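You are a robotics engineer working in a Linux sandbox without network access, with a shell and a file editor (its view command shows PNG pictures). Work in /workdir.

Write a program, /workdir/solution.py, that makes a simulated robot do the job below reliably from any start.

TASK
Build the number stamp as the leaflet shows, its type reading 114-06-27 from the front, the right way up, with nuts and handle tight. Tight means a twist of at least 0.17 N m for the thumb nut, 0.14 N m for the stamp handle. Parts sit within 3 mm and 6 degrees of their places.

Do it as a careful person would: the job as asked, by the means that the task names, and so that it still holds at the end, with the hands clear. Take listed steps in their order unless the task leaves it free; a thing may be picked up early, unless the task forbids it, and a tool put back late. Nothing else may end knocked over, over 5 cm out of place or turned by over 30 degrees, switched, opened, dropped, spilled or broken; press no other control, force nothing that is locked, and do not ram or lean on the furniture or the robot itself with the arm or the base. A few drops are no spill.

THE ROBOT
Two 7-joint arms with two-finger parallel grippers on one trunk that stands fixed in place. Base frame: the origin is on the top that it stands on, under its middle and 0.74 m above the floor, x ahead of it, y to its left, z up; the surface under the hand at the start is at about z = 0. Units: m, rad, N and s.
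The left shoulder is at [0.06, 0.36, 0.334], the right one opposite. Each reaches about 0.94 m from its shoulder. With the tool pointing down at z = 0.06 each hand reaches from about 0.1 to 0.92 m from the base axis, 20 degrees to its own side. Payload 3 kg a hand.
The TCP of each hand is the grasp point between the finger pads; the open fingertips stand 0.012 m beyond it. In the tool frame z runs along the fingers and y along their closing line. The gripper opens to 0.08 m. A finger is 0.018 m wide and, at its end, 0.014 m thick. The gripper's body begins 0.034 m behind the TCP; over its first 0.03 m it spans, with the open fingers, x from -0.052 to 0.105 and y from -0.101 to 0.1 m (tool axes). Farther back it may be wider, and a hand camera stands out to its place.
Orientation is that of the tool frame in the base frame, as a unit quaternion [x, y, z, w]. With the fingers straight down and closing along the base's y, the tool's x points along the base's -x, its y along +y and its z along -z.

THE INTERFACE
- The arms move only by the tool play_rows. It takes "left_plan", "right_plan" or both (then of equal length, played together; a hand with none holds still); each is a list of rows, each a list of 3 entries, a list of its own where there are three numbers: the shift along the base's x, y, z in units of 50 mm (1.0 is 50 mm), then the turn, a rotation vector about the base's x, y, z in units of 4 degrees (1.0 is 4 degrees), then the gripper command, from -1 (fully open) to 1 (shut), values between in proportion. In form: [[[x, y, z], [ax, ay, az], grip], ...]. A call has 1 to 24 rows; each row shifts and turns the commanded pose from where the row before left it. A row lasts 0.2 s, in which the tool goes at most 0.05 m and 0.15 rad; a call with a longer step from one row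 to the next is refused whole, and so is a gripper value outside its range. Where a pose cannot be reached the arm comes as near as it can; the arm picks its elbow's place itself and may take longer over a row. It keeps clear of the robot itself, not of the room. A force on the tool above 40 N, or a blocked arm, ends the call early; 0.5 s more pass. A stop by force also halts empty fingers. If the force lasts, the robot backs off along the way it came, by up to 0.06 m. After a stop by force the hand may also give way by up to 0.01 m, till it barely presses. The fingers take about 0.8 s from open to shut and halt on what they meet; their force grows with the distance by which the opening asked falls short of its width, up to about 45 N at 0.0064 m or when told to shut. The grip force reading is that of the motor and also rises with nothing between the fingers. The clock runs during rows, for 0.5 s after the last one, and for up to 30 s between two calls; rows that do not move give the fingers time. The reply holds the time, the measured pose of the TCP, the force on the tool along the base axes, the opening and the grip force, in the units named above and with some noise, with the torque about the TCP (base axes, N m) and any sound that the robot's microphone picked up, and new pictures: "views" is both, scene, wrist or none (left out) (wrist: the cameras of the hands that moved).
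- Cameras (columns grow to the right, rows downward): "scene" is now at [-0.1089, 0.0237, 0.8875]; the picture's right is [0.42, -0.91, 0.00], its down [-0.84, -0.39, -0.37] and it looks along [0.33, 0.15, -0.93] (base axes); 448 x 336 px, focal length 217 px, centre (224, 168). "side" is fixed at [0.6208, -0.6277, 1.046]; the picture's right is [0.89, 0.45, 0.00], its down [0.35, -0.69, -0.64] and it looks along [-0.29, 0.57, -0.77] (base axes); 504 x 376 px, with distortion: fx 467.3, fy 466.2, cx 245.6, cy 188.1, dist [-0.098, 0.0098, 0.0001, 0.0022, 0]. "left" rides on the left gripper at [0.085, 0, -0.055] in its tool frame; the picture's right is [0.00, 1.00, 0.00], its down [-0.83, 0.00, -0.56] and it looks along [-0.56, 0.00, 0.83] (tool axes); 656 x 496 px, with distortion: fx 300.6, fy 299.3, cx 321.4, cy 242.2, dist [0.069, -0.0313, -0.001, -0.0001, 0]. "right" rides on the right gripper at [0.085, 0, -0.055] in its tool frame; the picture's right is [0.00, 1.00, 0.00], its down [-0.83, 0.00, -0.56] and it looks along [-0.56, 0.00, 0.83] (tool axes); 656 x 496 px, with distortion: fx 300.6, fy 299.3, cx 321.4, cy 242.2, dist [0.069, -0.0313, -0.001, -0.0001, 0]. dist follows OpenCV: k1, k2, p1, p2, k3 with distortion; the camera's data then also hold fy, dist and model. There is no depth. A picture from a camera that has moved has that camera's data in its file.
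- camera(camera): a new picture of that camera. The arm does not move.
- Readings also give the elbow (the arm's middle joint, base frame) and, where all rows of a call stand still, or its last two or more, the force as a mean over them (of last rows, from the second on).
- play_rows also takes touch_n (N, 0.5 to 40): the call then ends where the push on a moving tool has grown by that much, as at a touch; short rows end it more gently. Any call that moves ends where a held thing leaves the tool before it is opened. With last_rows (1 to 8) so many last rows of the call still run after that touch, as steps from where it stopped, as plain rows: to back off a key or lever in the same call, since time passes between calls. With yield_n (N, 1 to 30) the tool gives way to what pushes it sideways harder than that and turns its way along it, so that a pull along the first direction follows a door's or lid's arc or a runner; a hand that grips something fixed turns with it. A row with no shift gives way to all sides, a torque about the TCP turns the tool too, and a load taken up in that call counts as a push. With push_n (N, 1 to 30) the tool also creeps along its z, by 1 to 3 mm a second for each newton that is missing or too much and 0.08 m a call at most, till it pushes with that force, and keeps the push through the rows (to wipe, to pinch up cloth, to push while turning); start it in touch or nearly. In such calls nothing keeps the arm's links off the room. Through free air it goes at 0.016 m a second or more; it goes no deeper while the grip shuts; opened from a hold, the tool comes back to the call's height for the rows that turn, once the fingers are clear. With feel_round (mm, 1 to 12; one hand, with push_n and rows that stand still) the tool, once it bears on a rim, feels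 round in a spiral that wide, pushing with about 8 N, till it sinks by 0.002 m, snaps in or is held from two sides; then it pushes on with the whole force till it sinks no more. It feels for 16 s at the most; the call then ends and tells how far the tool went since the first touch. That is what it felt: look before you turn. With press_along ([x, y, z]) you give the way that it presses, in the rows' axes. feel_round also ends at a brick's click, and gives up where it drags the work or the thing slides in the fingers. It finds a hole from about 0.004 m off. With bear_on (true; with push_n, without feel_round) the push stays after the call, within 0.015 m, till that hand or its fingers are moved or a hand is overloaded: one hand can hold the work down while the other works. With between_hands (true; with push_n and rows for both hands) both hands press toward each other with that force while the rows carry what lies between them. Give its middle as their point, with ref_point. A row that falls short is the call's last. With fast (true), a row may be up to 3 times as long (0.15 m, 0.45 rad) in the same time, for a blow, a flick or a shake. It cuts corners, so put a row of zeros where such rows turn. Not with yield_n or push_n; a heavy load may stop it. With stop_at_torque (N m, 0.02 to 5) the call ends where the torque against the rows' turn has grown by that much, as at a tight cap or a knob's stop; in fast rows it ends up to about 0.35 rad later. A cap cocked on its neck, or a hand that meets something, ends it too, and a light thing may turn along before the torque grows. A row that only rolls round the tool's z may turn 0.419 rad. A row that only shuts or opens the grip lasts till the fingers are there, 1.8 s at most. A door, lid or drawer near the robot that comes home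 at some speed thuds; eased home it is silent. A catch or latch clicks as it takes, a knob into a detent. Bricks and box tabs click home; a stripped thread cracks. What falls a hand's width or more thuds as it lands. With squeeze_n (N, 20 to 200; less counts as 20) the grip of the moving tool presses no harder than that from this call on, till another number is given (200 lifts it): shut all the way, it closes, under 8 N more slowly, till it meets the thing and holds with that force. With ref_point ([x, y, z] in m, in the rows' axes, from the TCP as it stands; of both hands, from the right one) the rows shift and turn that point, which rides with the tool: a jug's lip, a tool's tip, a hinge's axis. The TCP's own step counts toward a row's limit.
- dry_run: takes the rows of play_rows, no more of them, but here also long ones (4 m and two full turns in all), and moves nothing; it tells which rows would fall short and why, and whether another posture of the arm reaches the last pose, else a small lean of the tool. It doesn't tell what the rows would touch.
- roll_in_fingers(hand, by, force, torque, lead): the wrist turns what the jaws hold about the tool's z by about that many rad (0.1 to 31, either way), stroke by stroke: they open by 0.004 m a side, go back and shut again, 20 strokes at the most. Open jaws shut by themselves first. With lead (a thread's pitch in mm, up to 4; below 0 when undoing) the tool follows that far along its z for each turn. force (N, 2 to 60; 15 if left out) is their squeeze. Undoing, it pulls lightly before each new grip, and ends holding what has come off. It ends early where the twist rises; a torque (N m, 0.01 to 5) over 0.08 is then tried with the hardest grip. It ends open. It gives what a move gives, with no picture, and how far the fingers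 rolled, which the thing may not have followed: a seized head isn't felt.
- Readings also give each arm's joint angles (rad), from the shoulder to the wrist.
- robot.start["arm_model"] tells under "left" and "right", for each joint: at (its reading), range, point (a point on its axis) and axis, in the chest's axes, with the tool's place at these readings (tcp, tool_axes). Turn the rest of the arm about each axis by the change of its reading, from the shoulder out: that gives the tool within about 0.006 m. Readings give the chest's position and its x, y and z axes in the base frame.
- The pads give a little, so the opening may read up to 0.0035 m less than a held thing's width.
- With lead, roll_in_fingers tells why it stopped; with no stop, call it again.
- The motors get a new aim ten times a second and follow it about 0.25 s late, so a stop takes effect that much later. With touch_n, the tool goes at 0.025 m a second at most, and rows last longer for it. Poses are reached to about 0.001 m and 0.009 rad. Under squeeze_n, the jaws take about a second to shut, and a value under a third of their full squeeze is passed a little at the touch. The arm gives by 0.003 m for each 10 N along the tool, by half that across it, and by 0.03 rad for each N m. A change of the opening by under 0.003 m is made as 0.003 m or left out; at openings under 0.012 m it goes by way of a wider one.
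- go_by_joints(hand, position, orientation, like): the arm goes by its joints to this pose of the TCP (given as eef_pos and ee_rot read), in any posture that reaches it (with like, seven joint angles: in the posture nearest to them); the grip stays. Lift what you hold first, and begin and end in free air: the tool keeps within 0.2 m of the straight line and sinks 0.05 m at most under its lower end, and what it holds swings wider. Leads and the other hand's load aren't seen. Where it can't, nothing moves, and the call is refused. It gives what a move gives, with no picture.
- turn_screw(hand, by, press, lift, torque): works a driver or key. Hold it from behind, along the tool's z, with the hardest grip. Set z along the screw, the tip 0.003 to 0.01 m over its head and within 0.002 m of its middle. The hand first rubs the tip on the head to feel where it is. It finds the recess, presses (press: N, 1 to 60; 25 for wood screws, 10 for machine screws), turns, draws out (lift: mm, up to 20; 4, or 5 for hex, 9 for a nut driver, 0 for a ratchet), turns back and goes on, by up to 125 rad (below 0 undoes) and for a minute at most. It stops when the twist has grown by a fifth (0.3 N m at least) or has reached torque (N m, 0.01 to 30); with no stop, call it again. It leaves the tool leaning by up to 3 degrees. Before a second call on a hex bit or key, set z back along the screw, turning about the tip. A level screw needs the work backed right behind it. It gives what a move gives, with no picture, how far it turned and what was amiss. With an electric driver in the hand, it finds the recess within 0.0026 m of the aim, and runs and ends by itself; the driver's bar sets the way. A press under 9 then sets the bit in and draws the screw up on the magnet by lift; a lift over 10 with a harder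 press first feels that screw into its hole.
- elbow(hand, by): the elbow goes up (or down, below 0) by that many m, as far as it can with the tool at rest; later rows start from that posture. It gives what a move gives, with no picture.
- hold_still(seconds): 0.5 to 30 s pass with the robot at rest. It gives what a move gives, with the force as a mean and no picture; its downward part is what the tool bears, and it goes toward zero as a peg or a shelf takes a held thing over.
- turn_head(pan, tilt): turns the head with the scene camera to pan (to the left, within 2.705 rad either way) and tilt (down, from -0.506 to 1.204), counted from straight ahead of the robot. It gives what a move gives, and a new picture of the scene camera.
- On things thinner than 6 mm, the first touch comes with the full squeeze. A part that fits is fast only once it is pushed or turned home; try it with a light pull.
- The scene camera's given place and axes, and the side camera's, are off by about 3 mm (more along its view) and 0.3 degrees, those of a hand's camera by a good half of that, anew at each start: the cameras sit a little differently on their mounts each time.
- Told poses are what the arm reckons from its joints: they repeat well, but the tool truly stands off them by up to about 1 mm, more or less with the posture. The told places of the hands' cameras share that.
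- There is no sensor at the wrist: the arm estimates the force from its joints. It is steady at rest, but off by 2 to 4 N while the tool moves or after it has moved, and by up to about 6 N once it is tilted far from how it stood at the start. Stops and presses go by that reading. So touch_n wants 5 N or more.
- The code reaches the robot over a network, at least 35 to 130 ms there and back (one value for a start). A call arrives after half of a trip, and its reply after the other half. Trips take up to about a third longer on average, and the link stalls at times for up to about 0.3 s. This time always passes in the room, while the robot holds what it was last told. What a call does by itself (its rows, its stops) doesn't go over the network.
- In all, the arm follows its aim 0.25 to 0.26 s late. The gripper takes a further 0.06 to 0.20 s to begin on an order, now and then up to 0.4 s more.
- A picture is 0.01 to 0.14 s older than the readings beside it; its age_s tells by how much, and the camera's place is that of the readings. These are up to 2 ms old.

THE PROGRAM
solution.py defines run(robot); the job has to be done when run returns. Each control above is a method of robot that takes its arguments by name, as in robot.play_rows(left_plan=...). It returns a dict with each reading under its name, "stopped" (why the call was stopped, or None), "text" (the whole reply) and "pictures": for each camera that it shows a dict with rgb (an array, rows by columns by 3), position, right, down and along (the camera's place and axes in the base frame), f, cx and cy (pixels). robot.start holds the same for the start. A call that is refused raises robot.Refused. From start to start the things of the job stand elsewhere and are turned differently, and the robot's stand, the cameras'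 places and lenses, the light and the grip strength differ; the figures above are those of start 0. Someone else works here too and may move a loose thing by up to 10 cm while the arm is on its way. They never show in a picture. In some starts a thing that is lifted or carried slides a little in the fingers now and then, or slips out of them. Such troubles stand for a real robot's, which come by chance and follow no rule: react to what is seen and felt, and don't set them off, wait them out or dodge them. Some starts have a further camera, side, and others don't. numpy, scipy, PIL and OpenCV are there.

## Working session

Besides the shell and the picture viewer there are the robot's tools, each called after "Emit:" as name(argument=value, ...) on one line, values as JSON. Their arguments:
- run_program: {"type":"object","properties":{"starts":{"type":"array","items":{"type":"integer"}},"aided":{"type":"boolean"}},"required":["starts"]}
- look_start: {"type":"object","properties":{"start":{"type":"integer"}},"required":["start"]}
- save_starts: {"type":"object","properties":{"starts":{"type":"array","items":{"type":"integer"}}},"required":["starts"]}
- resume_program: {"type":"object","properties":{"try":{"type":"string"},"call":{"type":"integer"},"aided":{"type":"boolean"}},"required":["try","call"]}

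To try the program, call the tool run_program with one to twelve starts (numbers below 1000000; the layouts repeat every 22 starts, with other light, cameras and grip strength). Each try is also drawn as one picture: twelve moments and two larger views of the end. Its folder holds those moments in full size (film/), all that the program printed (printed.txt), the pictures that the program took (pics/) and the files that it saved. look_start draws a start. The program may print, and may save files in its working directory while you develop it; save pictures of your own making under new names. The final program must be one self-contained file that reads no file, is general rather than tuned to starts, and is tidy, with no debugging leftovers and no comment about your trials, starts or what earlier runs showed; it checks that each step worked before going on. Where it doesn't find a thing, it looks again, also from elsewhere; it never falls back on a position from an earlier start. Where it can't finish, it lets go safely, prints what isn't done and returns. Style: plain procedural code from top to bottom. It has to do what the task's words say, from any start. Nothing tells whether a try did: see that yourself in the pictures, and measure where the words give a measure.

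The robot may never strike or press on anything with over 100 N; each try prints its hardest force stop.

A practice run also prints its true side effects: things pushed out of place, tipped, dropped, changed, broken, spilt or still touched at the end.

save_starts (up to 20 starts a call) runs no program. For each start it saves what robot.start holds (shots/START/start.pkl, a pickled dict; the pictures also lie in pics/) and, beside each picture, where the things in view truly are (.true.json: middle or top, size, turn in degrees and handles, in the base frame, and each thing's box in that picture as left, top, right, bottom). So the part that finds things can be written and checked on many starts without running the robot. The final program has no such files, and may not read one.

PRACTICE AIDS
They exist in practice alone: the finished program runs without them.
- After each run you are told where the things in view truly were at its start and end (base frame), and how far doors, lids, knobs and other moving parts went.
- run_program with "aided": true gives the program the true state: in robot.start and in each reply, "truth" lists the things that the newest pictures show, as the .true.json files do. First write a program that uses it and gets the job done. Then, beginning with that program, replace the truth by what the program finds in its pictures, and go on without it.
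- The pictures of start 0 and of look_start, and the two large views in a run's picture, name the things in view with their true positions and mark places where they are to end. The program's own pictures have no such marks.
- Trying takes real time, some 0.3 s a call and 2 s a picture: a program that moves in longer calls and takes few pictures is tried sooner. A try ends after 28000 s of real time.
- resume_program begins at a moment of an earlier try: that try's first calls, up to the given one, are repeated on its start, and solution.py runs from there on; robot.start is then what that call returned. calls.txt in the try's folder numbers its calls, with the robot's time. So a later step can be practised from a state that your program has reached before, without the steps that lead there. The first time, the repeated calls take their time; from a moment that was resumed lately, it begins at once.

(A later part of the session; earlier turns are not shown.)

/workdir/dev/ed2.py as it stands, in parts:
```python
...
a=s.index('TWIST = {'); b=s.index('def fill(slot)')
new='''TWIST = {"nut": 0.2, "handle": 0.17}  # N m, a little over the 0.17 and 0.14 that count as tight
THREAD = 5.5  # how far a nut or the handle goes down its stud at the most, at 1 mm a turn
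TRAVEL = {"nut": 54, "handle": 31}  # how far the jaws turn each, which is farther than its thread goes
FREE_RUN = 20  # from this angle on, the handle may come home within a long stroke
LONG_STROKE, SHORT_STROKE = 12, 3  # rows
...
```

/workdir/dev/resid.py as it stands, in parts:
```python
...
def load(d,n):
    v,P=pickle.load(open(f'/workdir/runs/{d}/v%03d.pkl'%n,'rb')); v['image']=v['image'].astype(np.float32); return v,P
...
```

View /workdir/runs/055_start177/pics/478_right.png

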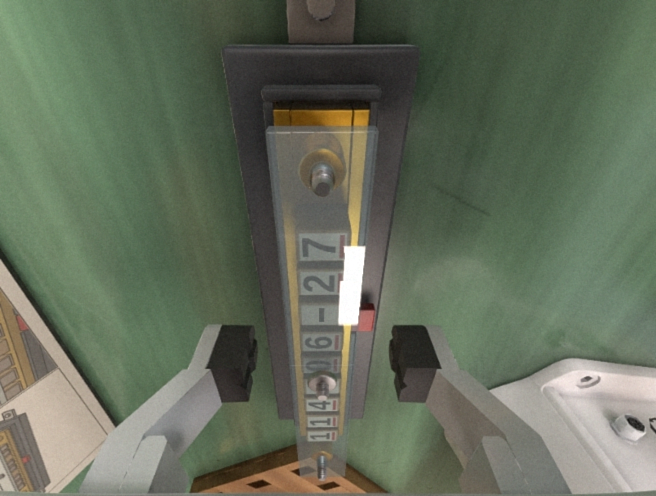

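```bash
cd /workdir; ls runs/056_start177/pics/*.png | sed 's/.*\///' | sort -n | head -60 | tr '\n' ' '; echo; sed -n 1,36p /tmp/tr.txt | cut -c1-220; cat dev/dbg.py
```

```text
551_right.png 553_right.png 555_right.png 556_right.png 558_right.png 561_right.png 564_right.png 568_left.png 570_left.png 572_left.png 573_left.png 576_right.png 578_right.png 580_right.png 583_right.png 586_left.png 588_left.png 591_left.png 593_left.png 595_left.png 597_left.png 600_right.png 602_right.png 604_right.png 609_left.png 612_left.png 626_right.png 629_right.png 631_right.png 633_right.png 635_right.png 638_right.png 643_left.png 646_left.png 649_left.png 656_right.png 662_right.png 665_right.png 670_right.png 676_right.png 684_right.png 686_right.png 688_right.png 691_right.png 693_right.png 695_right.png 698_right.png 701_right.png 704_right.png 709_right.png 713_right.png 716_right.png 1100_right.png 1104_right.png 1107_right.png 1112_right.png 1115_right.png 1118_right.png 1213_right.png 1217_right.png 
/workdir/runs/056_start177
[12 677] hunt nut 1 0 [4, 5, 6] [(0.8, array([390., -27., 11.])), (0.79, array([405., -56., 31.]))]
[29 707] inspect nut 1 [7, 11, 12, 13] 1.1 0.69 [365.21 5.83 7.5] 0.0 0 TRUE (array([366., 6., 8.]), 0)
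[38 722] inspect nut 1 [14, 15, 16, 17] 0.51 0.28 [411.72 -44.68 17.87] 90.0 0 TRUE (array([366., 6., 8.]), 0)
[54 743] hunt nut 1 1 [18, 19, 20, 21, 22, 23, 24] [(0.8, array([88., 209., 12.])), (0.79, array([246., 56., 10.])), (0.63, array([244., 341., 9.]))]
[74 780] inspect nut 1 [25, 26, 27, 28] 1.13 0.78 [88.13 209.74 10.66] 90.0 0 TRUE (array([88., 209., 12.]), 90)
[82 798] inspect nut 1 [29, 30, 31, 32] 0.77 0.41 [242.42 58.78 10.73] 38.74 0 TRUE (array([366., 6., 8.]), 0)
[99 839] inspect nut 1 [33, 34, 35, 36] 0.95 0.43 [247.73 340.52 7.5] 0.0 0 TRUE (array([88., 209., 12.]), 90)
[99 839] ===== nut 1 None relay 90->12 right 3.22 [0.44 -0.1 0.89 -5.37 -0.04 -1. -0.09 0.52 0.9 0. -0.44 15.63] 39 39 [88.07 217.24 10.66]
[109 859] at grasp [-0.1 0.22 -0.15] [0.15 -0.04 0.08]
[117 868] HELD 40 nut 1 true-believed [2.1 0.1 -1.5] true in tool [-2.4 0.1 6.5] tilt 13 believed 12.6 met 0.47
[129 887] hunt nut 1 0 [41, 42, 43] [(2.09, array([398., -140., 8.])), (0.81, array([404., -56., 29.])), (0.79, array([390., -17., 13.]))]
[138 908] inspect nut 1 [44, 45, 46, 47] 2.06 0.76 [397.57 -139.69 7.5] 0.0 0 TRUE (array([398., -140., 8.]), 0)
[138 908] ===== nut 1 None direct right 3.64 [1. -0. -0. 0. -0. -1. 0. 0. -0. 0. -1. 14.5] 39 39 [397.57 -139.69 0.]
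[146 920] at grasp [-0.03 -0.02 0.4] [0.05 -0.1 0.15]
[159 933] down [244.9 299.2 77.] F [2.3 0.5 4.5] M [-0.52, 0.01, -0.01] open 21.9 grip 26.6 | / stops so far: 2, the hardest at 52 N
[159 933] err [-0.08 0.06 0.35] [0.08 -0.1 0.12]
[159 933] contact [-0. 0.1 20.8] lean 0.1 Fz 4.5 Mz -0.01 op 21.9 g 26.6 | [0.245, 0.299, 0.07] 53.0 0 []
[532 1151] STOP roll_in_fingers the twist at the wrist rose to the torque asked for
[532 1163] checked the twist at the wrist rose to the torque asked for [-0.3 0.1 15.8] lean 0.1 Fz -0.1 Mz 0.15 op 34.8 g 0.0 | [0.245, 0.299, 0.064] -103.0 0 []
[535 1165] screwed nut 1 True 0.43 0.9 True
[535 1165] ===== nut 2 None direct right 0.34 [-1. 0. 0. 0. 0. 1. 0. 0. -0. 0. -1. 14.5] 39 39 [365.77 5.09 0.]
[544 1177] at grasp [1.01 -0.21 -0.3] [-0.11 -0.11 0.11]
[556 1188] down [245.8 99. 76.9] F [-0.8 0.9 1.1] M [-0.25, -0.07, -0.05] open 22.4 grip 26.7 | / stops so far: 2, the hardest at 52 N / stopped in row 8 (right hand): TOUCH
[556 1188] err [0.06 -0.11 0.7] [0.02 -0.04 -0.21]
[556 1188] contact [0.5 -0.3 20.5] lean 0.2 Fz 1.1 Mz -0.05 op 22.4 g 26.7 | [0.245, 0.099, 0.07] -121.0 0 []
[643 1306] STOP roll_in_fingers the twist at the wrist rose to the torque asked for
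[643 1318] checked the twist at the wrist rose to the torque asked for [0. -0.1 14.6] lean 0.0 Fz 1.0 Mz 0.27 op 35.9 g 0.1 | [0.246, 0.099, 0.064] 95.0 0 []
[646 1320] screwed nut 2 True 0.99 0.87 True
[646 1320] ===== handle None direct right 2.52 [0.5 -0.87 -0. 0. -0.87 -0.5 0. 0. -0. 0. -1. 28.] 46 46 [260.92 -213.3 0.]
[655 1334] at grasp [-0.01 -0.01 -0.7] [-0.06 -0.1 0.16]
[669 1349] down [245.5 198.8 88.7] F [-0.6 1.1 -0.2] M [-0.45, -0.07, 0.05] open 28.4 grip 26.6 | / stops so far: 2, the hardest at 52 N
[669 1349] err [0.04 -0.37 -3.14] [-0.04 0.02 -0.36]
[669 1349] contact [-0.2 -0.5 29.8] lean 0.2 Fz -0.2 Mz 0.05 op 28.4 g 26.6 | [0.246, 0.199, 0.079] -98.0 0 []
[681 1364] screwed handle False 2.3 0.35 False
[693 1391] hunt handle 0 [66, 67, 68] [(2.51, array([85., 170., 13.])), (1.13, array([104., 164., 36.]))]


import pickle, time, os
np.set_printoptions(precision=2, suppress=True, linewidth=250)
def trace(*a):
    open('trace.txt', 'a').write('[%d %.0f] ' % (state.get('calls', 0), state['reading']['clock']) + ' '.join(str(round(x, 2) if isinstance(x, float) else x) for x in a) + '\n')
class Counted:
    def __init__(s, r): s.r = r; s.Refused = r.Refused; s.start = r.start
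    def __getattr__(s, n):
        def f(**k):
            out = getattr(s.r, n)(**k)
            state['calls'] = state.get('calls', 0) + 1
            if out.get('truth'): state['truth'] = out['truth']
            if out.get('stopped'): trace('STOP', n, out['stopped'])
            return out
        return f
_look = look
def look(hand):
    v = _look(hand); state['n'] = state.get('n', 0) + 1; v['n'] = state['n']
    pickle.dump(({**v, 'image': np.clip(v['image'] + .5, 0, 255).astype(np.uint8), 'truth': state.get('truth')}, dict(state['places'])), open('v%03d.pkl' % state['n'], 'wb'))
    return v
_fit = fit
def fit(name, views, T, *a, **k):
    U, met = _fit(name, views, T, *a, **k)
    if state.get('logfits'):
        d = difference(T, U); trace('  fit', name, [v.get('n') for v in views], 'at', U[:3, 3], 'moved', d[0], np.degrees(d[1]), 'met', float(met))
        pickle.dump((name, [v.get('n') for v in views], U), open('fits.pkl', 'ab'))
    return U, met
def checkpoint(tag):
    trace('CHECKPOINT', tag); pickle.dump({k: v for k, v in state.items() if k not in ('robot', 'reading')}, open(f'state_{tag}.pkl', 'wb'))
def begin(robot, file=None):
    state.update(robot=Counted(robot), reading=robot.start, places={}, held={}, missing={}, signs={}, calibrated=set(), grip={h: -1.0 for h in OTHER}, parked={h: None for h in OTHER}, mount={h: np.eye(4) for h in OTHER})
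    state['taken'] = set(); state['built'] = {}; state['misses'] = []
    if file: state.update(pickle.load(open(file, 'rb')))
def force(hand): return np.array(state['reading'][hand + '_contact_force'])
def tell(tag, hand):
    r = state['reading']; trace(tag, tool_pose(hand)[:3, 3], 'F', force(hand), 'M', r[hand + '_moment'], 'open', opening(hand), 'grip', r[hand + '_grasp_force'], '|', ' / '.join(l for l in r['text'].split('\n') if not l.startswith(('left_', 'right_', 'chest', 'head', 'clock', 'truth')))[:420])

MIDDLE = {'type': (0, 0, 18), 'nut': (0, 0, 7.5), 'handle': (0, 0, 18), 'cover': (0, 0, 7.5), 'frame': (0, -7, 23)}
def truth_of(name, T):
    c = carry(T, MIDDLE[kind(name)]); ts = [t for t in state.get('truth') or [] if kind(name) in t['name']]
    return min(ts, key=lambda t: norm(np.array(t['centre']) * 1000 - c), default=None), c
def held_truth(hand, view, met):
    name, in_hand = state['held'][hand]; T = view['tool'] @ in_hand; t, c = truth_of(name, T)
    if t:
        e = (np.array(t['centre']) * 1000 - c) @ view['tool'][:3, :3]
        if np.abs(e).max() > 1.3 or t['tilt'] > 2 or met < 0.45 or state.get('verbose'): trace('HELD', view.get('n'), name, 'true-believed', e.round(1), 'true in tool', carry(inv(view['tool']), np.array(t['centre']) * 1000).round(1), 'tilt', t['tilt'], 'believed', round(np.degrees(lean_of(T)), 1), 'met', float(met))
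def st(tag, hand, name, goal):
    t, c = truth_of(name, goal); r = state['reading']; t = t or dict(centre='', yaw='', tilt='')
    trace(tag, (tool_pose(hand)[:3, 3] - goal[:3, 3]).round(1), 'lean %.1f' % np.degrees(lean_of(tool_pose(hand) @ DOWN)), 'Fz', force(hand)[2], 'Mz', r[hand + '_moment'][2], 'op %.1f' % opening(hand), 'g', r[hand + '_grasp_force'], '|', t['centre'], t['yaw'], t['tilt'], [l for l in r['text'].split('\n') if 'sound' in l or 'short' in l or 'reach' in l or 'heard' in l])
def true_near(name, T):
    t, c = truth_of(name, T)
    return t and ((np.array(t['centre']) * 1000).round(), t['tilt'])
_travel, _rise = travel, rise
def let_slip(hand):
    """practice only: opens the fingers on the way, to try the recovery"""
    name, in_hand = state['held'][hand]; rng = state['rng']; g = 1 - (opening(hand) + 8) / 40; v = list(rng.normal(0, 0.15, 2)) + [0.1]
    w = list(rng.normal(0, 0.5, 3)); state['slips'].remove(name if name in state['slips'] else kind(name)); state['held'].pop(hand)
    state['missing'][name] = tool_pose(hand) @ in_hand; trace('LOST (let slip)', name, state['missing'][name][:3, 3])
    call('play_rows', **{hand + '_plan': [[v, w, 1]] * 2 + [[v, w, g]] * 3}); state['grip'][hand] = g; stand(hand, 6)
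def travel(hand, goal):
    if hand in state['held'] and (state['held'][hand][0] in state.get('slips', ()) or kind(state['held'][hand][0]) in state.get('slips', ())) and state['rng'].uniform() < state.get('p', 0.7):
        route = free_route(hand, goal, []); u = state['rng'].uniform(-0.3, 1.2)
        if route is not None:
            if u > 1: _travel(hand, goal)
            elif u > 0: swing(hand, joints(hand) + u * (route[0] - joints(hand)))
            if hand in state['held']: let_slip(hand)
            return False
    return _travel(hand, goal)
```

```bash
cd /workdir; ls runs/056_start177/pics/*.png | sed 's/.*\///' | sort -n | sed -n 61,100p | tr '\n' ' '; python - <<'E'
import cv2,pickle,numpy as np
ims=[]
for n in list(range(48,66)):
    v,pl=pickle.load(open(f'/workdir/runs/056_start177/v{n:03d}.pkl','rb'))
    im=cv2.resize(v['image'][...,::-1],(328,248),interpolation=cv2.INTER_AREA).copy()
    cv2.putText(im,str(n),(4,16),0,0.55,(0,255,255),2); ims.append(im)
    print(n,[(t['name'],t['centre'],t.get('yaw'),t.get('tilt')) for t in v['truth'] or [] if 'cover' in t['name']])
cv2.imwrite('/tmp/a.png',np.vstack([np.hstack(ims[i:i+5]+[ims[0]*0]*(5-len(ims[i:i+5]))) for i in range(0,len(ims),5)]))
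E
```

```text
1220_right.png 1225_right.png 1231_right.png 1234_right.png 1250_right.png 1258_left.png 1260_left.png 1262_left.png 1265_left.png 1268_left.png 1271_left.png 1274_left.png 1283_right.png 1286_right.png 1291_right.png 1295_right.png 1303_right.png 1306_right.png 1309_right.png 1311_right.png 1313_right.png 1315_right.png 1317_right.png 1320_right.png 1323_right.png 1328_right.png 1333_right.png 1341_right.png 1343_right.png 1345_right.png 1347_right.png 1349_right.png 1351_right.png 1353_right.png 1356_right.png 1359_right.png 1365_right.png 1368_right.png 1373_right.png 1377_right.png 48 [('stamp cover', [0.312, 0.227, 0.039], 132.0, 16), ('cover rest', [0.29, -0.083, 0.006], -91.0, 0)]
49 [('stamp cover', [0.312, 0.227, 0.039], 132.0, 16), ('cover rest', [0.29, -0.083, 0.006], -91.0, 0)]
50 [('stamp cover', [0.312, 0.227, 0.039], 132.0, 16), ('cover rest', [0.29, -0.083, 0.006], -91.0, 0)]
51 [('stamp cover', [0.312, 0.227, 0.039], 132.0, 16)]
52 [('stamp cover', [0.312, 0.227, 0.039], 132.0, 16)]
53 [('stamp cover', [0.33, 0.246, 0.058], 148.0, 0)]
54 [('stamp cover', [0.33, 0.246, 0.058], 148.0, 0), ('cover rest', [0.29, -0.083, 0.006], -91.0, 0)]
55 [('stamp cover', [0.33, 0.246, 0.058], 148.0, 0), ('cover rest', [0.29, -0.083, 0.006], -91.0, 0)]
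56 [('stamp cover', [0.33, 0.246, 0.058], 148.0, 0), ('cover rest', [0.29, -0.083, 0.006], -91.0, 0)]
57 [('stamp cover', [0.33, 0.246, 0.058], 148.0, 0), ('cover rest', [0.29, -0.083, 0.006], -91.0, 0)]
58 [('stamp cover', [0.33, 0.246, 0.058], 148.0, 0), ('cover rest', [0.29, -0.083, 0.006], -91.0, 0)]
59 [('stamp cover', [0.33, 0.246, 0.058], 148.0, 0), ('cover rest', [0.29, -0.083, 0.006], -91.0, 0)]
60 [('stamp cover', [0.33, 0.246, 0.058], 148.0, 0), ('cover rest', [0.29, -0.083, 0.006], -91.0, 0)]
61 [('stamp cover', [0.33, 0.246, 0.058], 148.0, 0), ('cover rest', [0.29, -0.083, 0.006], -91.0, 0)]
62 [('stamp cover', [0.33, 0.246, 0.058], 148.0, 0), ('cover rest', [0.29, -0.083, 0.006], -91.0, 0)]
63 [('stamp cover', [0.33, 0.246, 0.058], 148.0, 0), ('cover rest', [0.29, -0.083, 0.006], -91.0, 0)]
64 [('stamp cover', [0.33, 0.246, 0.058], 148.0, 0), ('cover rest', [0.29, -0.083, 0.006], -91.0, 0)]
65 [('stamp cover', [0.33, 0.246, 0.058], 148.0, 0), ('cover rest', [0.29, -0.083, 0.006], -91.0, 0)]
```

View /tmp/a.png

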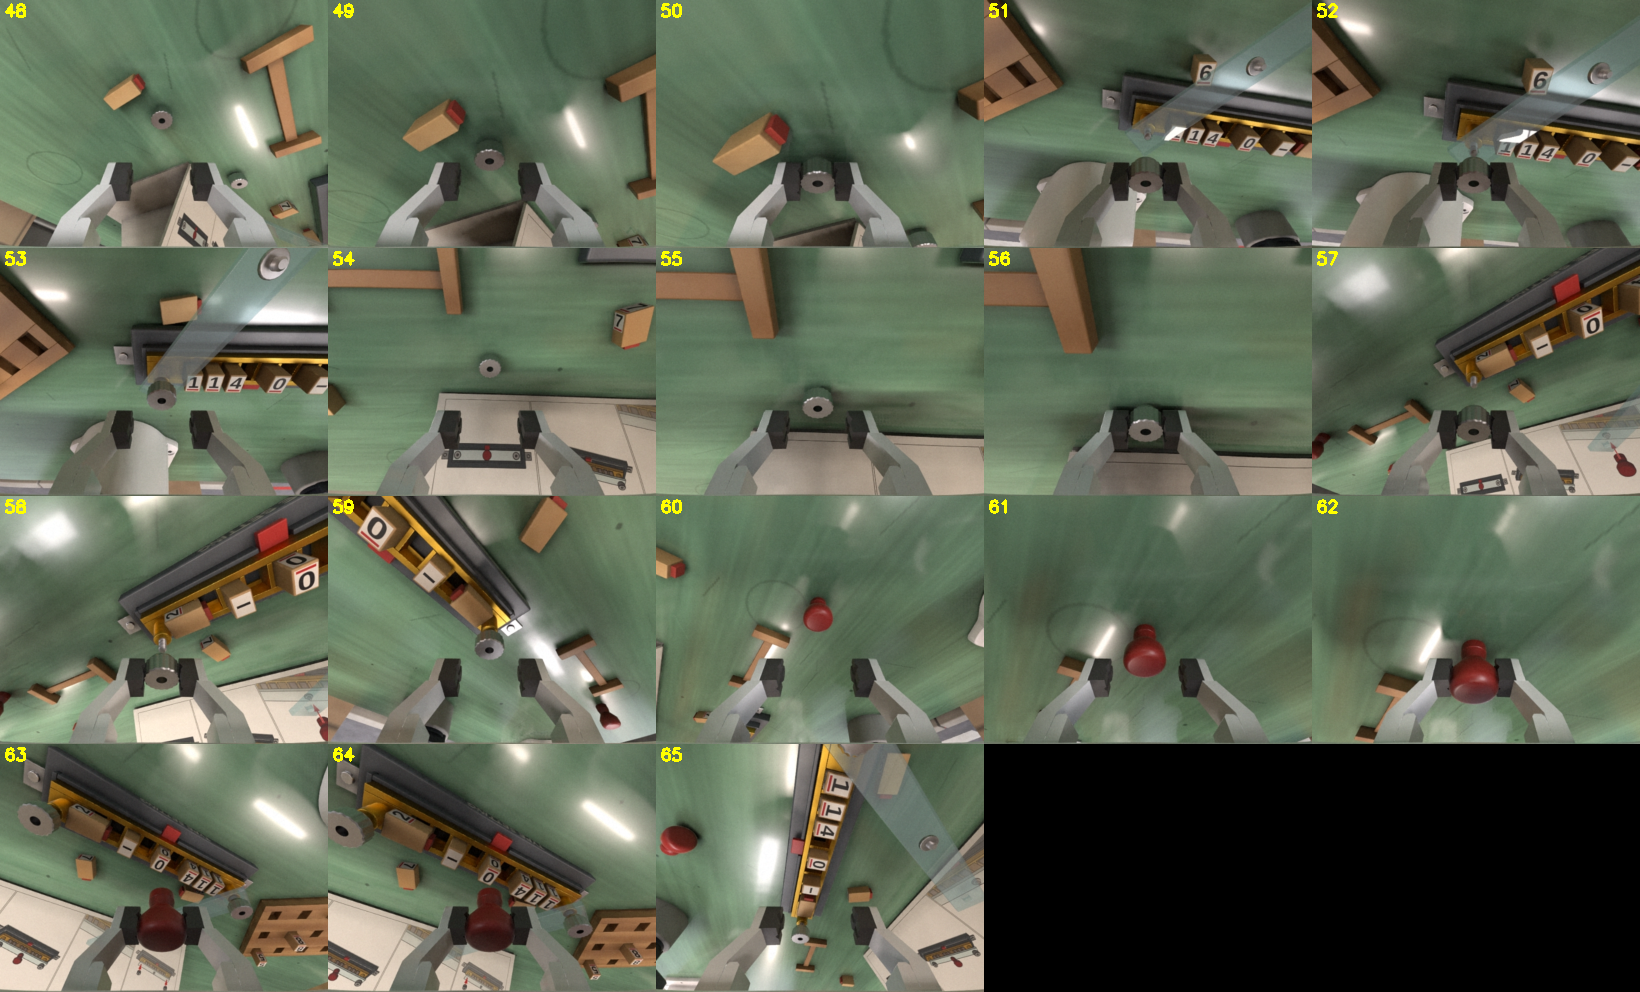

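```bash
cd /workdir; head -20 runs/056_start177/trace.txt | cut -c1-260; python - <<'E'
import cv2,pickle,numpy as np
ims=[]
for n in list(range(1,14)):
    v,pl=pickle.load(open(f'/workdir/runs/056_start177/v{n:03d}.pkl','rb'))
    print(n,v['tool'][:3,3].round(),[(t['name'],t['centre'],t.get('yaw'),t.get('tilt')) for t in v['truth'] or [] if 'cover' in t['name'] and 'rest' not in t['name']])
E
sed -n 470,560p runs/056_start177/calls.txt | cut -c1-200
```

```text
[7 670] mount right [-0.12 -0.5  -0.84] 0.9772067
[12 677] hunt nut 1 0 [4, 5, 6] [(0.8, array([390., -27.,  11.])), (0.79, array([405., -56.,  31.]))]
[23 697] mount left [-1.19  0.12 -0.89] 0.9855894
[29 707] inspect nut 1 [7, 11, 12, 13] 1.1 0.69 [365.21   5.83   7.5 ] 0.0 0 TRUE (array([366.,   6.,   8.]), 0)
[38 722] inspect nut 1 [14, 15, 16, 17] 0.51 0.28 [411.72 -44.68  17.87] 90.0 0 TRUE (array([366.,   6.,   8.]), 0)
[54 743] hunt nut 1 1 [18, 19, 20, 21, 22, 23, 24] [(0.8, array([ 88., 209.,  12.])), (0.79, array([246.,  56.,  10.])), (0.63, array([244., 341.,   9.]))]
[61 763] refused left [ 1.57 -0.66 -0.6   3.02 -0.47  0.86 -2.76] [ 2.5  -1.47 -1.24  3.01 -1.2   1.61 -2.86] [182. 120. 183.] [ 78. 120. 183.]
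[62 765] refused left [ 2.   -1.03 -0.88  3.02 -0.8   1.21 -2.84] [ 2.5  -1.47 -1.24  3.01 -1.2   1.61 -2.86] [133. 124. 206.] [ 78. 120. 183.]
[64 766] refused left [ 2.08 -1.11 -0.87  3.01 -0.8   1.3  -2.88] [ 2.5  -1.47 -1.24  3.01 -1.2   1.61 -2.86] [119. 123. 220.] [ 78. 120. 183.]
[66 768] refused left [ 2.39 -1.35 -1.06  3.   -1.01  1.52 -2.88] [ 2.5  -1.47 -1.24  3.01 -1.2   1.61 -2.86] [ 89. 121. 213.] [ 78. 120. 183.]
[74 780] inspect nut 1 [25, 26, 27, 28] 1.13 0.78 [ 88.13 209.74  10.66] 90.0 0 TRUE (array([ 88., 209.,  12.]), 90)
[82 798] inspect nut 1 [29, 30, 31, 32] 0.77 0.41 [242.42  58.78  10.73] 38.74 0 TRUE (array([366.,   6.,   8.]), 0)
[94 828] refused left [ 0.28 -0.27 -0.01  2.94  1.56  0.69  0.8 ] [ 0.  -0.9  0.   1.9  0.   1.7 -0.3] [373. 207. 166.] [310. 360. 722.]
[99 839] inspect nut 1 [33, 34, 35, 36] 0.95 0.43 [247.73 340.52   7.5 ] 0.0 0 TRUE (array([ 88., 209.,  12.]), 90)
[99 839] ===== nut 1 None relay 90->12 right 3.22 [ 0.44 -0.1   0.89 -5.37 -0.04 -1.   -0.09  0.52  0.9   0.   -0.44 15.63] 39 39 [ 88.07 217.24  10.66]
[109 859] at grasp [-0.1   0.22 -0.15] [ 0.15 -0.04  0.08]
[113 863] refused right [ 1.18  0.5   0.15  2.22 -1.44 -0.05  1.18] [ 0.74 -0.06 -0.09  2.61 -1.93  0.5   0.13] [ 89. 203.  86.] [450. -86. 200.]
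[117 868] HELD 40 nut 1 true-believed [ 2.1  0.1 -1.5] true in tool [-2.4  0.1  6.5] tilt 13 believed 12.6 met 0.47
[129 887] hunt nut 1 0 [41, 42, 43] [(2.09, array([ 398., -140.,    8.])), (0.81, array([404., -56.,  29.])), (0.79, array([390., -17.,  13.]))]
[138 908] inspect nut 1 [44, 45, 46, 47] 2.06 0.76 [ 397.57 -139.69    7.5 ] 0.0 0 TRUE (array([ 398., -140.,    8.]), 0)
1 [ 382. -140.  136.] [('stamp cover', [0.312, 0.227, 0.039], 132.0, 16)]
2 [ 382. -140.  136.] [('stamp cover', [0.312, 0.227, 0.039], 132.0, 16)]
3 [ 382. -140.  136.] [('stamp cover', [0.312, 0.227, 0.039], 132.0, 16)]
4 [ 382. -140.  136.] [('stamp cover', [0.312, 0.227, 0.039], 132.0, 16)]
5 [ 409. -156.  136.] [('stamp cover', [0.312, 0.227, 0.039], 132.0, 16)]
6 [ 409. -124.  137.] [('stamp cover', [0.312, 0.227, 0.039], 132.0, 16)]
7 [372. -27. 137.] [('stamp cover', [0.312, 0.227, 0.039], 132.0, 16)]
8 [372. -27. 136.] [('stamp cover', [0.312, 0.227, 0.039], 132.0, 16)]
9 [372. -27. 136.] [('stamp cover', [0.312, 0.227, 0.039], 132.0, 16)]
10 [372. -27. 136.] [('stamp cover', [0.312, 0.227, 0.039], 132.0, 16)]
11 [372. -27. 136.] [('stamp cover', [0.312, 0.227, 0.039], 132.0, 16)]
12 [287. -28. 183.] [('stamp cover', [0.312, 0.227, 0.039], 132.0, 16)]
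13 [ 339. -116.  184.] [('stamp cover', [0.312, 0.227, 0.039], 132.0, 16)]
470 619.4 s go_by_joints
471 620.3 s go_by_joints
472 621.7 s play_rows
473 621.7 s camera
474 623.8 s go_by_joints
475 623.8 s camera
476 631.8 s play_rows
477 633.3 s go_by_joints
478 636.1 s go_by_joints
479 638.8 s go_by_joints
480 640.4 s go_by_joints
481 640.4 s camera
482 640.5 s dry_run
483 642.5 s play_rows
484 642.5 s camera
485 643.7 s play_rows
486 644.6 s play_rows
487 646.0 s play_rows
488 647.1 s play_rows
489 647.2 s camera
490 648.8 s play_rows
491 650.9 s go_by_joints
492 654.2 s go_by_joints
493 654.3 s camera
494 654.3 s dry_run
495 656.3 s play_rows
496 658.6 s play_rows
497 660.0 s play_rows
498 661.4 s play_rows
499 663.5 s go_by_joints
500 665.8 s go_by_joints
501 667.0 s play_rows
502 667.0 s camera
503 668.4 s play_rows
504 668.5 s camera
505 669.9 s play_rows
506 669.9 s camera
507 670.1 s camera
508 673.1 s go_by_joints
509 673.1 s camera
510 676.6 s go_by_joints
511 676.7 s camera
512 683.1 s go_by_joints
513 687.2 s go_by_joints
514 687.3 s camera
515 690.5 s go_by_joints
516 693.1 s go_by_joints
517 694.7 s play_rows
518 694.7 s camera
519 695.9 s play_rows
520 695.9 s camera
521 697.3 s play_rows
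522 697.4 s camera
523 697.5 s camera
524 700.9 s go_by_joints
525 704.4 s go_by_joints
526 704.4 s camera
527 707.3 s go_by_joints
528 707.4 s camera
529 712.0 s go_by_joints
530 712.1 s camera
531 714.0 s go_by_joints
532 714.0 s camera
533 716.5 s go_by_joints
534 719.9 s go_by_joints
535 720.0 s camera
536 722.0 s go_by_joints
537 722.1 s camera
538 727.3 s go_by_joints
539 730.0 s go_by_joints
540 730.1 s camera
541 731.6 s go_by_joints
542 731.6 s camera
543 733.5 s go_by_joints
544 733.5 s camera
545 735.4 s go_by_joints
546 735.5 s camera
547 737.6 s go_by_joints
548 739.6 s go_by_joints
549 739.6 s camera
550 741.3 s go_by_joints
551 741.3 s camera
552 743.0 s go_by_joints
553 743.1 s camera
554 751.1 s go_by_joints
555 754.2 s go_by_joints
556 756.5 s go_by_joints
557 756.5 s camera
558 759.9 s go_by_joints
559 763.4 s go_by_joints
560 763.5 s camera
```

```bash
cd /workdir; paste <(head -502 runs/055_start177/calls.txt | cut -c1-70) <(head -502 runs/056_start177/calls.txt | cut -c1-70) | awk -F'\t' '{split($1,a," "); split($2,b," "); d=b[2]-a[2]; if (NR==1 || (d-p>0.4 || p-d>0.4) || length($1)>32 || length($2)>32) print $0; p=d}' | head -60; cat runs/055_start177/printed.txt | head; cat runs/056_start177/printed.txt | head
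```

```text
1 0.8 s play_rows	1 0.8 s play_rows
106 128.7 s play_rows	106 128.2 s play_rows
107 130.8 s play_rows	107 129.4 s play_rows
132 161.9 s play_rows	132 160.2 s play_rows
134 164.8 s play_rows	134 163.7 s play_rows
136 167.8 s play_rows	136 167.5 s play_rows
181 228.5 s play_rows	181 229.3 s play_rows
206 273.1 s play_rows	206 274.8 s play_rows
207 274.4 s play_rows	207 276.9 s play_rows
228 304.8 s go_by_joints	228 304.5 s go_by_joints
229 306.9 s go_by_joints	229 309.3 s go_by_joints
247 322.2 s play_rows	247 324.1 s play_rows
248 323.9 s play_rows	248 325.3 s play_rows
283 387.9 s go_by_joints	283 388.6 s go_by_joints
303 407.5 s play_rows	303 407.7 s play_rows
304 409.2 s play_rows	304 409.8 s play_rows
305 410.3 s play_rows	305 411.6 s play_rows
311 420.4 s go_by_joints	311 421.0 s go_by_joints
333 444.3 s play_rows	333 444.4 s play_rows
334 446.2 s play_rows	334 445.5 s play_rows
361 477.4 s play_rows	361 475.8 s play_rows
386 508.7 s play_rows	386 506.0 s play_rows
387 510.5 s play_rows	387 507.4 s play_rows
417 543.5 s play_rows	417 540.0 s play_rows
456 593.8 s go_by_joints	456 591.9 s go_by_joints
457 596.8 s go_by_joints	457 594.0 s go_by_joints
460 601.7 s go_by_joints	460 597.5 s go_by_joints
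476 637.2 s play_rows	476 631.8 s play_rows
500 670.4 s play_rows	500 665.8 s go_by_joints
501 670.4 s camera	501 667.0 s play_rows
502 673.4 s go_by_joints	502 667.0 s camera
Not done: the nuts are not both tight, and the handle is not fitted.
Not done: handle.
```

```bash
cd /workdir/dev; cat p6_plan.py
```

```text
# ---------------------------------------------------------------- choosing grasps

TILTS = np.radians([0, 10, -10, 20, -20, 30, -30, 40, -40, 50, 60])
ACROSS, LENGTHWISE, ROUND = (0, 180), (90, 270), range(0, 360, 20)
ALONG = (0, 25, -25, 50, -50, 75, -75, 100, -100)
HOLDS = {  # the turns of the jaws in degrees, the width between them, places along the part, the fingertips' height, cost
    "frame": [(ACROSS, 32, ALONG[:3], 2, 0), (ACROSS, 32, ALONG[:3], 7.5, 0.1)],
    "end": [(ACROSS, 32, (STUD, -STUD), 7.5, 0), (LENGTHWISE, 14.6, (STUD, -STUD), 17, 0.3)],
    "type": [(ACROSS, 20, [0], 19, 0), (ACROSS, 20, [0], 25, 0.8), (LENGTHWISE, 14, [0], 19, 1.5), (LENGTHWISE, 14, [0], 25, 2.3)],
    "cover": [(ACROSS, 30, ALONG, -5, 0), (ACROSS, 30, ALONG, 0.5, 0.2), (range(0, 360, 30), 6, [0], 8.8, 5)],
    "nut": [(ROUND, 23, [0], 2.5, 0)],
    "handle": [(ROUND, 30, [0], 16, 0)],
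}
TIPPING = {  # holds, as height and widths across y and x; the leans in degrees at which a part may be let go, best first
    "type": ([(29, 20, 14), (18, 20, 14), (9, 20, 14)], (0, 8, 90, 110, 130, 180)),
    "nut": ([(9.5, 23, 23), (6, 23, 23), (13, 23, 23)], (0, 12, 24, 90, 100, 110, 180)),
    "handle": ([(28, 30, 30), (5, 18, 18)], (0, 8, 75, 90, 105, 180)),
}


def is_fallen(name, T):
    return lean_of(T) > {"frame": 0.3, "cover": 0.9}.get(name, 0.2)


def jaw_turns(name, T):
    """The turns about a fallen part's axis at which the jaws can be set on it."""
    if kind(name) == "type":
        return np.radians([0, 90, 180, 270])
    return np.arctan2(T[2, 1], T[2, 0]) + np.radians(range(0, 360, 180 if lean_of(T) < 2.8 else 45))


def clears_bench(tools, width):
    return (lowest(tools[:, None] @ BODY) > 3) & (lowest(tools[:, None] @ finger_boxes(width, 6)) > 0.2)


def grasps(name, T):
    """The ways to hold a part that has a pose, cheapest first: cost, the tool's pose in the part's axes, width."""
    if name == "cover" and is_fallen(name, T):
        upright = grasps(name, T @ OVERTURNED) if T[2, 2] < -0.7 else []
        return [(cost, OVERTURNED @ G, width) for cost, G, width in upright if width > 10]
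    found = []
    if is_fallen(name, T):
        middle, half = extent(name)
        pivots = [(place(z=z, yaw=turn), widths[k % 2]) for z, *widths in TIPPING[kind(name)][0] for k, turn in enumerate(jaw_turns(name, T))]
        pivots += [(place(*middle + T[:3, :3].T @ np.cross(T[:3, 2], [0, 0, aside])) @ spin(0, roll), 2 * half[2])
                   for roll in (np.pi / 2, -np.pi / 2) for aside in (0, 4, -4)]
        for (pivot, width), back in itertools.product(pivots, range(0, 11, 2)):
            holds = pivot @ spin(1, np.radians(range(0, 360, 4))) @ DOWN @ place(z=-back)
            for G in holds[((T @ holds)[:, 2, 2] < -0.5) & (np.abs((T @ holds)[:, 2, 1]) < 0.5) & clears_bench(T @ holds, width)]:
                found.append((0.15 * (back + norm(pivot[:2, 3])) + 0.5 * lean_of(T @ G @ DOWN) + 3 * (T @ G)[2, 1] ** 2, G, width))
    else:
        for yaws, width, places, floor, cost in HOLDS[kind(name)]:
            cost += np.clip(30 * abs(T[2, 1]) - 4.5, 0, 7) * (name == "cover" and width > 10)
            for yaw, x, tilt in itertools.product(yaws, places, TILTS):
                G = place(x, 0, floor + FINGERTIP * np.cos(tilt) + 9 * abs(np.sin(tilt)), np.radians(yaw))
                G = G @ place(9 * np.sin(tilt) * (kind(name) == "nut")) @ spin(1, tilt) @ DOWN
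                found.append((cost + (x / 55) ** 2 + 2 * abs(tilt) + 2 * tilt ** 2, G, width))
    return sorted(found, key=lambda grasp: grasp[0])


def as_gripped(name, T, width):
    """The pose to which a grasp refers: level jaws take a canted cover at its lower edge, unless they go for its stud."""
    if name != "cover" or width < 10:
        return T
    roll = np.arctan(T[2, 1] / T[2, 2])
    return raised(T @ spin(0, -roll), -min(15 * abs(np.sin(roll)), T[2, 3]))


def hover_above(tool, carried, solids):
    """The pose straight above a tool pose at which the hand and what it carries are free to travel."""
    lifts = np.arange(30.0, 130, 10)
    moving = np.array([raised(tool, lift) for lift in lifts])[:, None] @ carried
    clear = (lowest(moving) >= LOOSE_TOP + 12) & (box_gap(moving, solids) >= 16)
    return raised(tool, lifts[clear.argmax()] if clear.any() else 70)


def access(name, hand, T, G, width, drops=(0,), onward=()):
    """How a hand can come to hold a part at a pose: least cost, postures above it, jaws' opening, drop, way out."""
    solids = obstacles(name)
    near = solids[np.array([point_gap(T[:3, 3], [solid]) for solid in solids]) < 260]
    for drop, (spare, margin) in itertools.product(drops, ((16, 3), (10, 1.5), (6, 1))):
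        tool = raised(T, drop) @ G
        out = -tool[:3, 2] if name == "frame" and is_fallen(name, T) else np.array([0, 0, 1.0])
        path = np.array([place(*lift * out) @ tool for lift in (0, 15, 30)])[:, None]
        fingers, body = path @ finger_boxes(width, spare, margin), path @ BODY
        if (box_gap(fingers, near).min() > 0.2 and lowest(tool @ finger_boxes(width, spare)) > 0.2 and lowest(body).min() > 3
                and box_gap(body, np.concatenate([near, raised(T, drop) @ shape(name)["solids"]])).min() > 3
                and box_gap(path[:2] @ finger_boxes(width + spare), raised(T, drop) @ shape(name)["screens"]).min() > 0.2
                and box_gap(G @ finger_boxes(width + 2, spare), shape(name)["screens"]) > 0):
            carried = np.concatenate([BODY, finger_boxes(width + spare), inv(G) @ shape(name)["solids"]])
            Q, costs = postures_along(hand, [hover_above(place(*20 * out[:2]) @ tool, carried, near), tool, *onward], solids)
            costs = costs + (16 - spare) / 15 + drop / 10
            return {"cost": costs.min(initial=np.inf), "Q": Q, "costs": costs, "jaws": width + spare, "drop": drop, "out": out}
    return {"cost": np.inf}


def is_barred(barred, hand, tool):
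    """Whether this hand has failed at about this pose before."""
    return any(norm(shift) < 20 and norm(turn) < 0.4 for h, T in barred if h == hand for shift, turn in [difference(T, tool)])


def for_screwing(hand, way):
    """A way to a seat, kept to the postures that leave the wrist room for long strokes."""
    if way["cost"] < np.inf:
        best = np.argsort(way["costs"])[:24:2]
        rows = sum(stroke_rows(hand, way["Q"][best], turn, obstacles()) for turn in (1, -1))
        costs = way["costs"][best] + np.where(rows >= 4, np.maximum(12 - rows, 0) / 5, np.inf)
        way = {**way, "Q": way["Q"][best], "costs": costs, "cost": costs.min()}
    return way


def plan_move(name, T, goals, barred=(), limit=12.0, drops=(0,), plumb=False):
    """The cheapest way for one hand to take a part from a pose to one of the goals, or None."""
    best, known, goals = None, {}, np.array(goals)
    for (cost, G, width), hand in itertools.product(grasps(name, T), OTHER):
        if cost + 0.6 > limit:
            break
        tool = as_gripped(name, T, width) @ G
        fitting = goals[clears_bench(raised(goals @ G, max(drops)), width) & (np.abs((goals @ G)[:, 2, 1]) < 0.05)]
        if not len(fitting) or plumb and G[2, 2] > -0.999 or is_barred(barred, hand, tool):
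            continue
        taking = access(name, hand, as_gripped(name, T, width), G, width)
        for goal in fitting if cost + taking["cost"] + 0.3 < limit else []:
            key = hand, width, (np.round(goal @ G, 1) + 0).tobytes()
            if key not in known:
                way = access(name, hand, goal, G, width, drops)
                known[key] = for_screwing(hand, way) if plumb else way
                known[key]["cost"] += np.inf if is_barred(barred, hand, goal @ G) else 0
            putting = known[key]
            if cost + taking["cost"] + putting["cost"] < limit:
                totals = cost + taking["costs"][:, None] + putting["costs"] + detour(putting["Q"], taking["Q"][:, None])
                if totals.min() < limit:
                    limit = totals.min() - 0.1
                    best = {"hand": hand, "G": G, "width": width, "start": T, "goal": goal, "take": taking, "put": putting,
                            "q": taking["Q"][totals.min(1).argmin()], "cost": limit}
    return best


def free_spots(name):
    """Bare places on the bench where a part can be set down, the handiest first."""
    spots = [place(x, y, 0, -np.pi / 2) for x in range(200, 461, 20) for y in range(-400, 401, 20)]
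    room = box_gap(np.array(spots)[:, None] @ shape(name)["solids"], obstacles(name), 60.0)
    handy = np.array([np.hypot(T[0, 3] - 370, T[1, 3] / 2) for T in spots]) - 5 * room
    found = []
    for k in np.argsort(handy):
        if room[k] > 22 and all(norm(spots[k][:2, 3] - T[:2, 3]) > 70 for T in found):
            found.append(spots[k])
    return found[:8]


def laid(name, spot, attitude):
    """The pose in which a part touches the bench at a spot when it has this attitude."""
    T = attitude.copy()
    T[:3, 3] = spot[:3, 3] - T[:3, :3] @ (extent(name)[0] * [0, 0, 1])
    return raised(T, -lowest(T @ shape(name)["screens"]))


def plan_relay(name, T, goals, barred, plumb):
    """A way to stand a part on the bench, at a place from which it can go on to one of the goals, or None."""
    for spot in free_spots(name):
        turned_spots = [spot @ spin(2, yaw) for yaw in np.radians(range(0, 360, 30 if kind(name) == "type" else 180))]
        turned_spots = [P for P in turned_spots if plan_move(name, P, goals, limit=5, plumb=plumb)]
        plan = turned_spots and plan_move(name, T, turned_spots, barred)
        if plan:
            return plan
    return None


def tipped(name, T, spot, lean):
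    """The poses with this lean at a spot into which a fallen part can be turned about the line between the jaws."""
    return [laid(name, spot, spin(2, yaw) @ spin(1, lean) @ spin(2, -turn))
            for yaw in np.radians(range(0, 360, 30)) for turn in jaw_turns(name, T)]


def plan_tipping(name, T, barred, spots):
    """A way to stand a fallen part at one of the spots, or else to lay an overturned one on its side; or None."""
    for lean, spot in itertools.product(np.radians(TIPPING[kind(name)][1]), spots):
        if lean < max(1, lean_of(T) - 0.8):
            plan = plan_move(name, T, tipped(name, T, spot, lean), barred, 8, (0, 3))
            if plan:
                return plan
    return None


def plan_turning(name, T, barred, spots):
    """A way to lay a fallen part at one of the spots, at the heading from which it is best tipped up; or None."""
    for lean, spot in itertools.product(np.radians(TIPPING[kind(name)][1]), spots):
        goals, ways = tipped(name, T, spot, lean) if max(1, lean_of(T) - 0.8) <= lean < lean_of(T) + 0.35 else [], []
        while plan := goals and plan_move(name, T, goals, barred, 8, (0, 3)):
            onward = plan_tipping(name, plan["goal"], barred, [spot])
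            if onward:
                ways.append((plan["cost"] + 2 * onward["cost"], plan))
            goals = [P for P in goals if norm(P[:3, 2] - plan["goal"][:3, 2]) > 0.1]
        if ways:
            return min(ways, key=lambda way: way[0])[1]
    return None


def plan_meeting(giver):
    """How the hands can face each other with the cover between them: the taker's grasp, their poses and postures; or None."""
    taker, held_at = OTHER[giver], inv(state["held"][giver][1])
    best, limit = None, np.inf
    for roll, yaw, aside in itertools.product(np.radians(range(0, 360, 30)), (0, np.pi), (40, -40)):
        T = place(380, 0, 400) @ spin(0, -MIRROR[giver] * np.pi / 2) @ spin(2, roll)
        G = place(held_at[0, 3] + aside, 0, 10, yaw) @ DOWN
        if box_gap(G @ finger_boxes(30, 20), held_at @ np.concatenate([BODY, finger_boxes(30, 20)])) > 8:
            tools = {giver: T @ held_at, taker: T @ G}
            ways = {hand: postures_along(hand, [tool @ place(z=-back) for back in (70, 0)], obstacles()) for hand, tool in tools.items()}
            cost = abs(G[0, 3]) / 50 + sum(costs.min(initial=np.inf) for _, costs in ways.values())
            if cost < limit:
                best, limit = (G, tools, {hand: {"Q": Q, "costs": costs} for hand, (Q, costs) in ways.items()}), cost
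    return best


def guiding(hand, G, width, path, cost, solids):
    """The plan for leading the frame along a path on the bench by one grasp. Its cost is infinite if that can't be done."""
    moving = (path @ G)[:, None] @ np.concatenate([BODY, finger_boxes(width, 10)])
    if box_gap(moving, solids).min() > 2:
        way = access("frame", hand, path[0], G, width, onward=path[2::2] @ G)
        if way["cost"] < np.inf:
            return {"hand": hand, "G": G, "width": width, "take": way, "put": way, "path": path, "goal": path[-1],
                    "q": way["Q"][way["costs"].argmin()], "cost": cost + way["cost"]}
    return {"cost": np.inf}


def trail(T, end, heading, length):
    """The poses, 20 mm apart, of the frame as it trails behind an end that is pulled in a straight line."""
    start = carry(T, [end, 0, 0])
    angle = yaw_of(spin(2, -heading) @ T @ spin(2, np.pi * (end < 0)))
    return np.array([place(*start, heading) @ place(gone, yaw=2 * np.arctan(np.tan(angle / 2) * np.exp(-gone / 150)))
                     @ place(-abs(end)) @ spin(2, np.pi * (end < 0)) for gone in range(0, length + 1, 20)])


def plan_drag(T, goals, barred):
    """A way to pull the frame, which is too heavy to lift by an end, to where its middle can be gripped, or None."""
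    solids, posts = obstacles("frame"), np.vstack([MAST[:1], foot_balls("left"), foot_balls("right")])
    best = {"cost": np.inf}
    for length, end, heading in itertools.product((80, 140, 200, 260), (STUD, -STUD), np.radians(range(0, 360, 20))):
        path = trail(T, end, heading, length)
        swept = path[1:, None] @ shape("frame")["solids"]
        if (length / 200 > best["cost"] or box_gap(swept, solids).min() < 6 or path[:, 0, 3].min() < min(T[0, 3], 60) - 10
                or (point_gap(posts[:, :3] * [1, 1, 0], swept[:, 0]) < posts[:, 3] + 6).any()):
            continue
        onward = plan_move("frame", path[-1], goals, limit=min(4, best["cost"] - length / 200))
        for (cost, G, width), hand in itertools.product(grasps("end", T) if onward else [], OTHER):
            cost += length / 200 + onward["cost"] - 3
            if G[0, 3] == end and cost < best["cost"] and not is_barred(barred, hand, T @ G):
                best = min(best, guiding(hand, G, width, path, cost, solids), key=lambda plan: plan["cost"])
    return best if "path" in best else None


def rolling(T, lean, solids):
    """The poses of the frame as it is rolled about its length, over whatever is in the way, till it has this lean."""
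    roll = np.arctan2(T[2, 1], T[2, 2])
    path, lifts = [T], np.arange(40.0, -30, -1)
    for angle in np.linspace(0, np.sign(roll) * lean - roll, 9)[1:]:
        P = place(*15 * angle * np.cross(T[:3, 0], [0, 0, 1])) @ T @ place(z=7) @ spin(0, angle) @ place(z=-7)
        moving = np.array([raised(P, lift) for lift in lifts])[:, None] @ shape("frame")["solids"]
        path.append(raised(P, lifts[np.argmax((lowest(moving) < 0) | (box_gap(moving, solids, 1.0) < 0))] + 1.5))


def plan_roll(T, barred):
    """A way to roll the fallen frame by one of its posts till it drops back onto its bottom, or None."""
    solids, ways = obstacles("frame"), []
    for lean in np.arange(0, min(lean_of(T) - 0.2, 1.0), 0.3):
        path = rolling(T, lean, solids)
        for end, z, side, tilt, back in itertools.product((STUD, -STUD), (26, 29, 32), (1, -1), range(0, 360, 6), (0, 4, 8)):
            G = place(end, 0, z, side * np.pi / 2) @ spin(1, np.radians(tilt)) @ DOWN @ place(z=-back)
            if (path @ G)[:, 2, 2].max() < -0.45 and clears_bench(path @ G, 14.6).all():
                ways.append((lean + (z - 26 + back) / 10 + ((path @ G)[[0, -1], 2, 0] ** 2).sum(), G, path))
    best = {"cost": np.inf}
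    for (cost, G, path), hand in itertools.product(sorted(ways, key=lambda way: way[0]), OTHER):
        if cost + 1 < best["cost"] and not is_barred(barred, hand, T @ G):
            best = min(best, guiding(hand, G, 14.6, path, cost, solids), key=lambda plan: plan["cost"])
    return best if "path" in best else None
```

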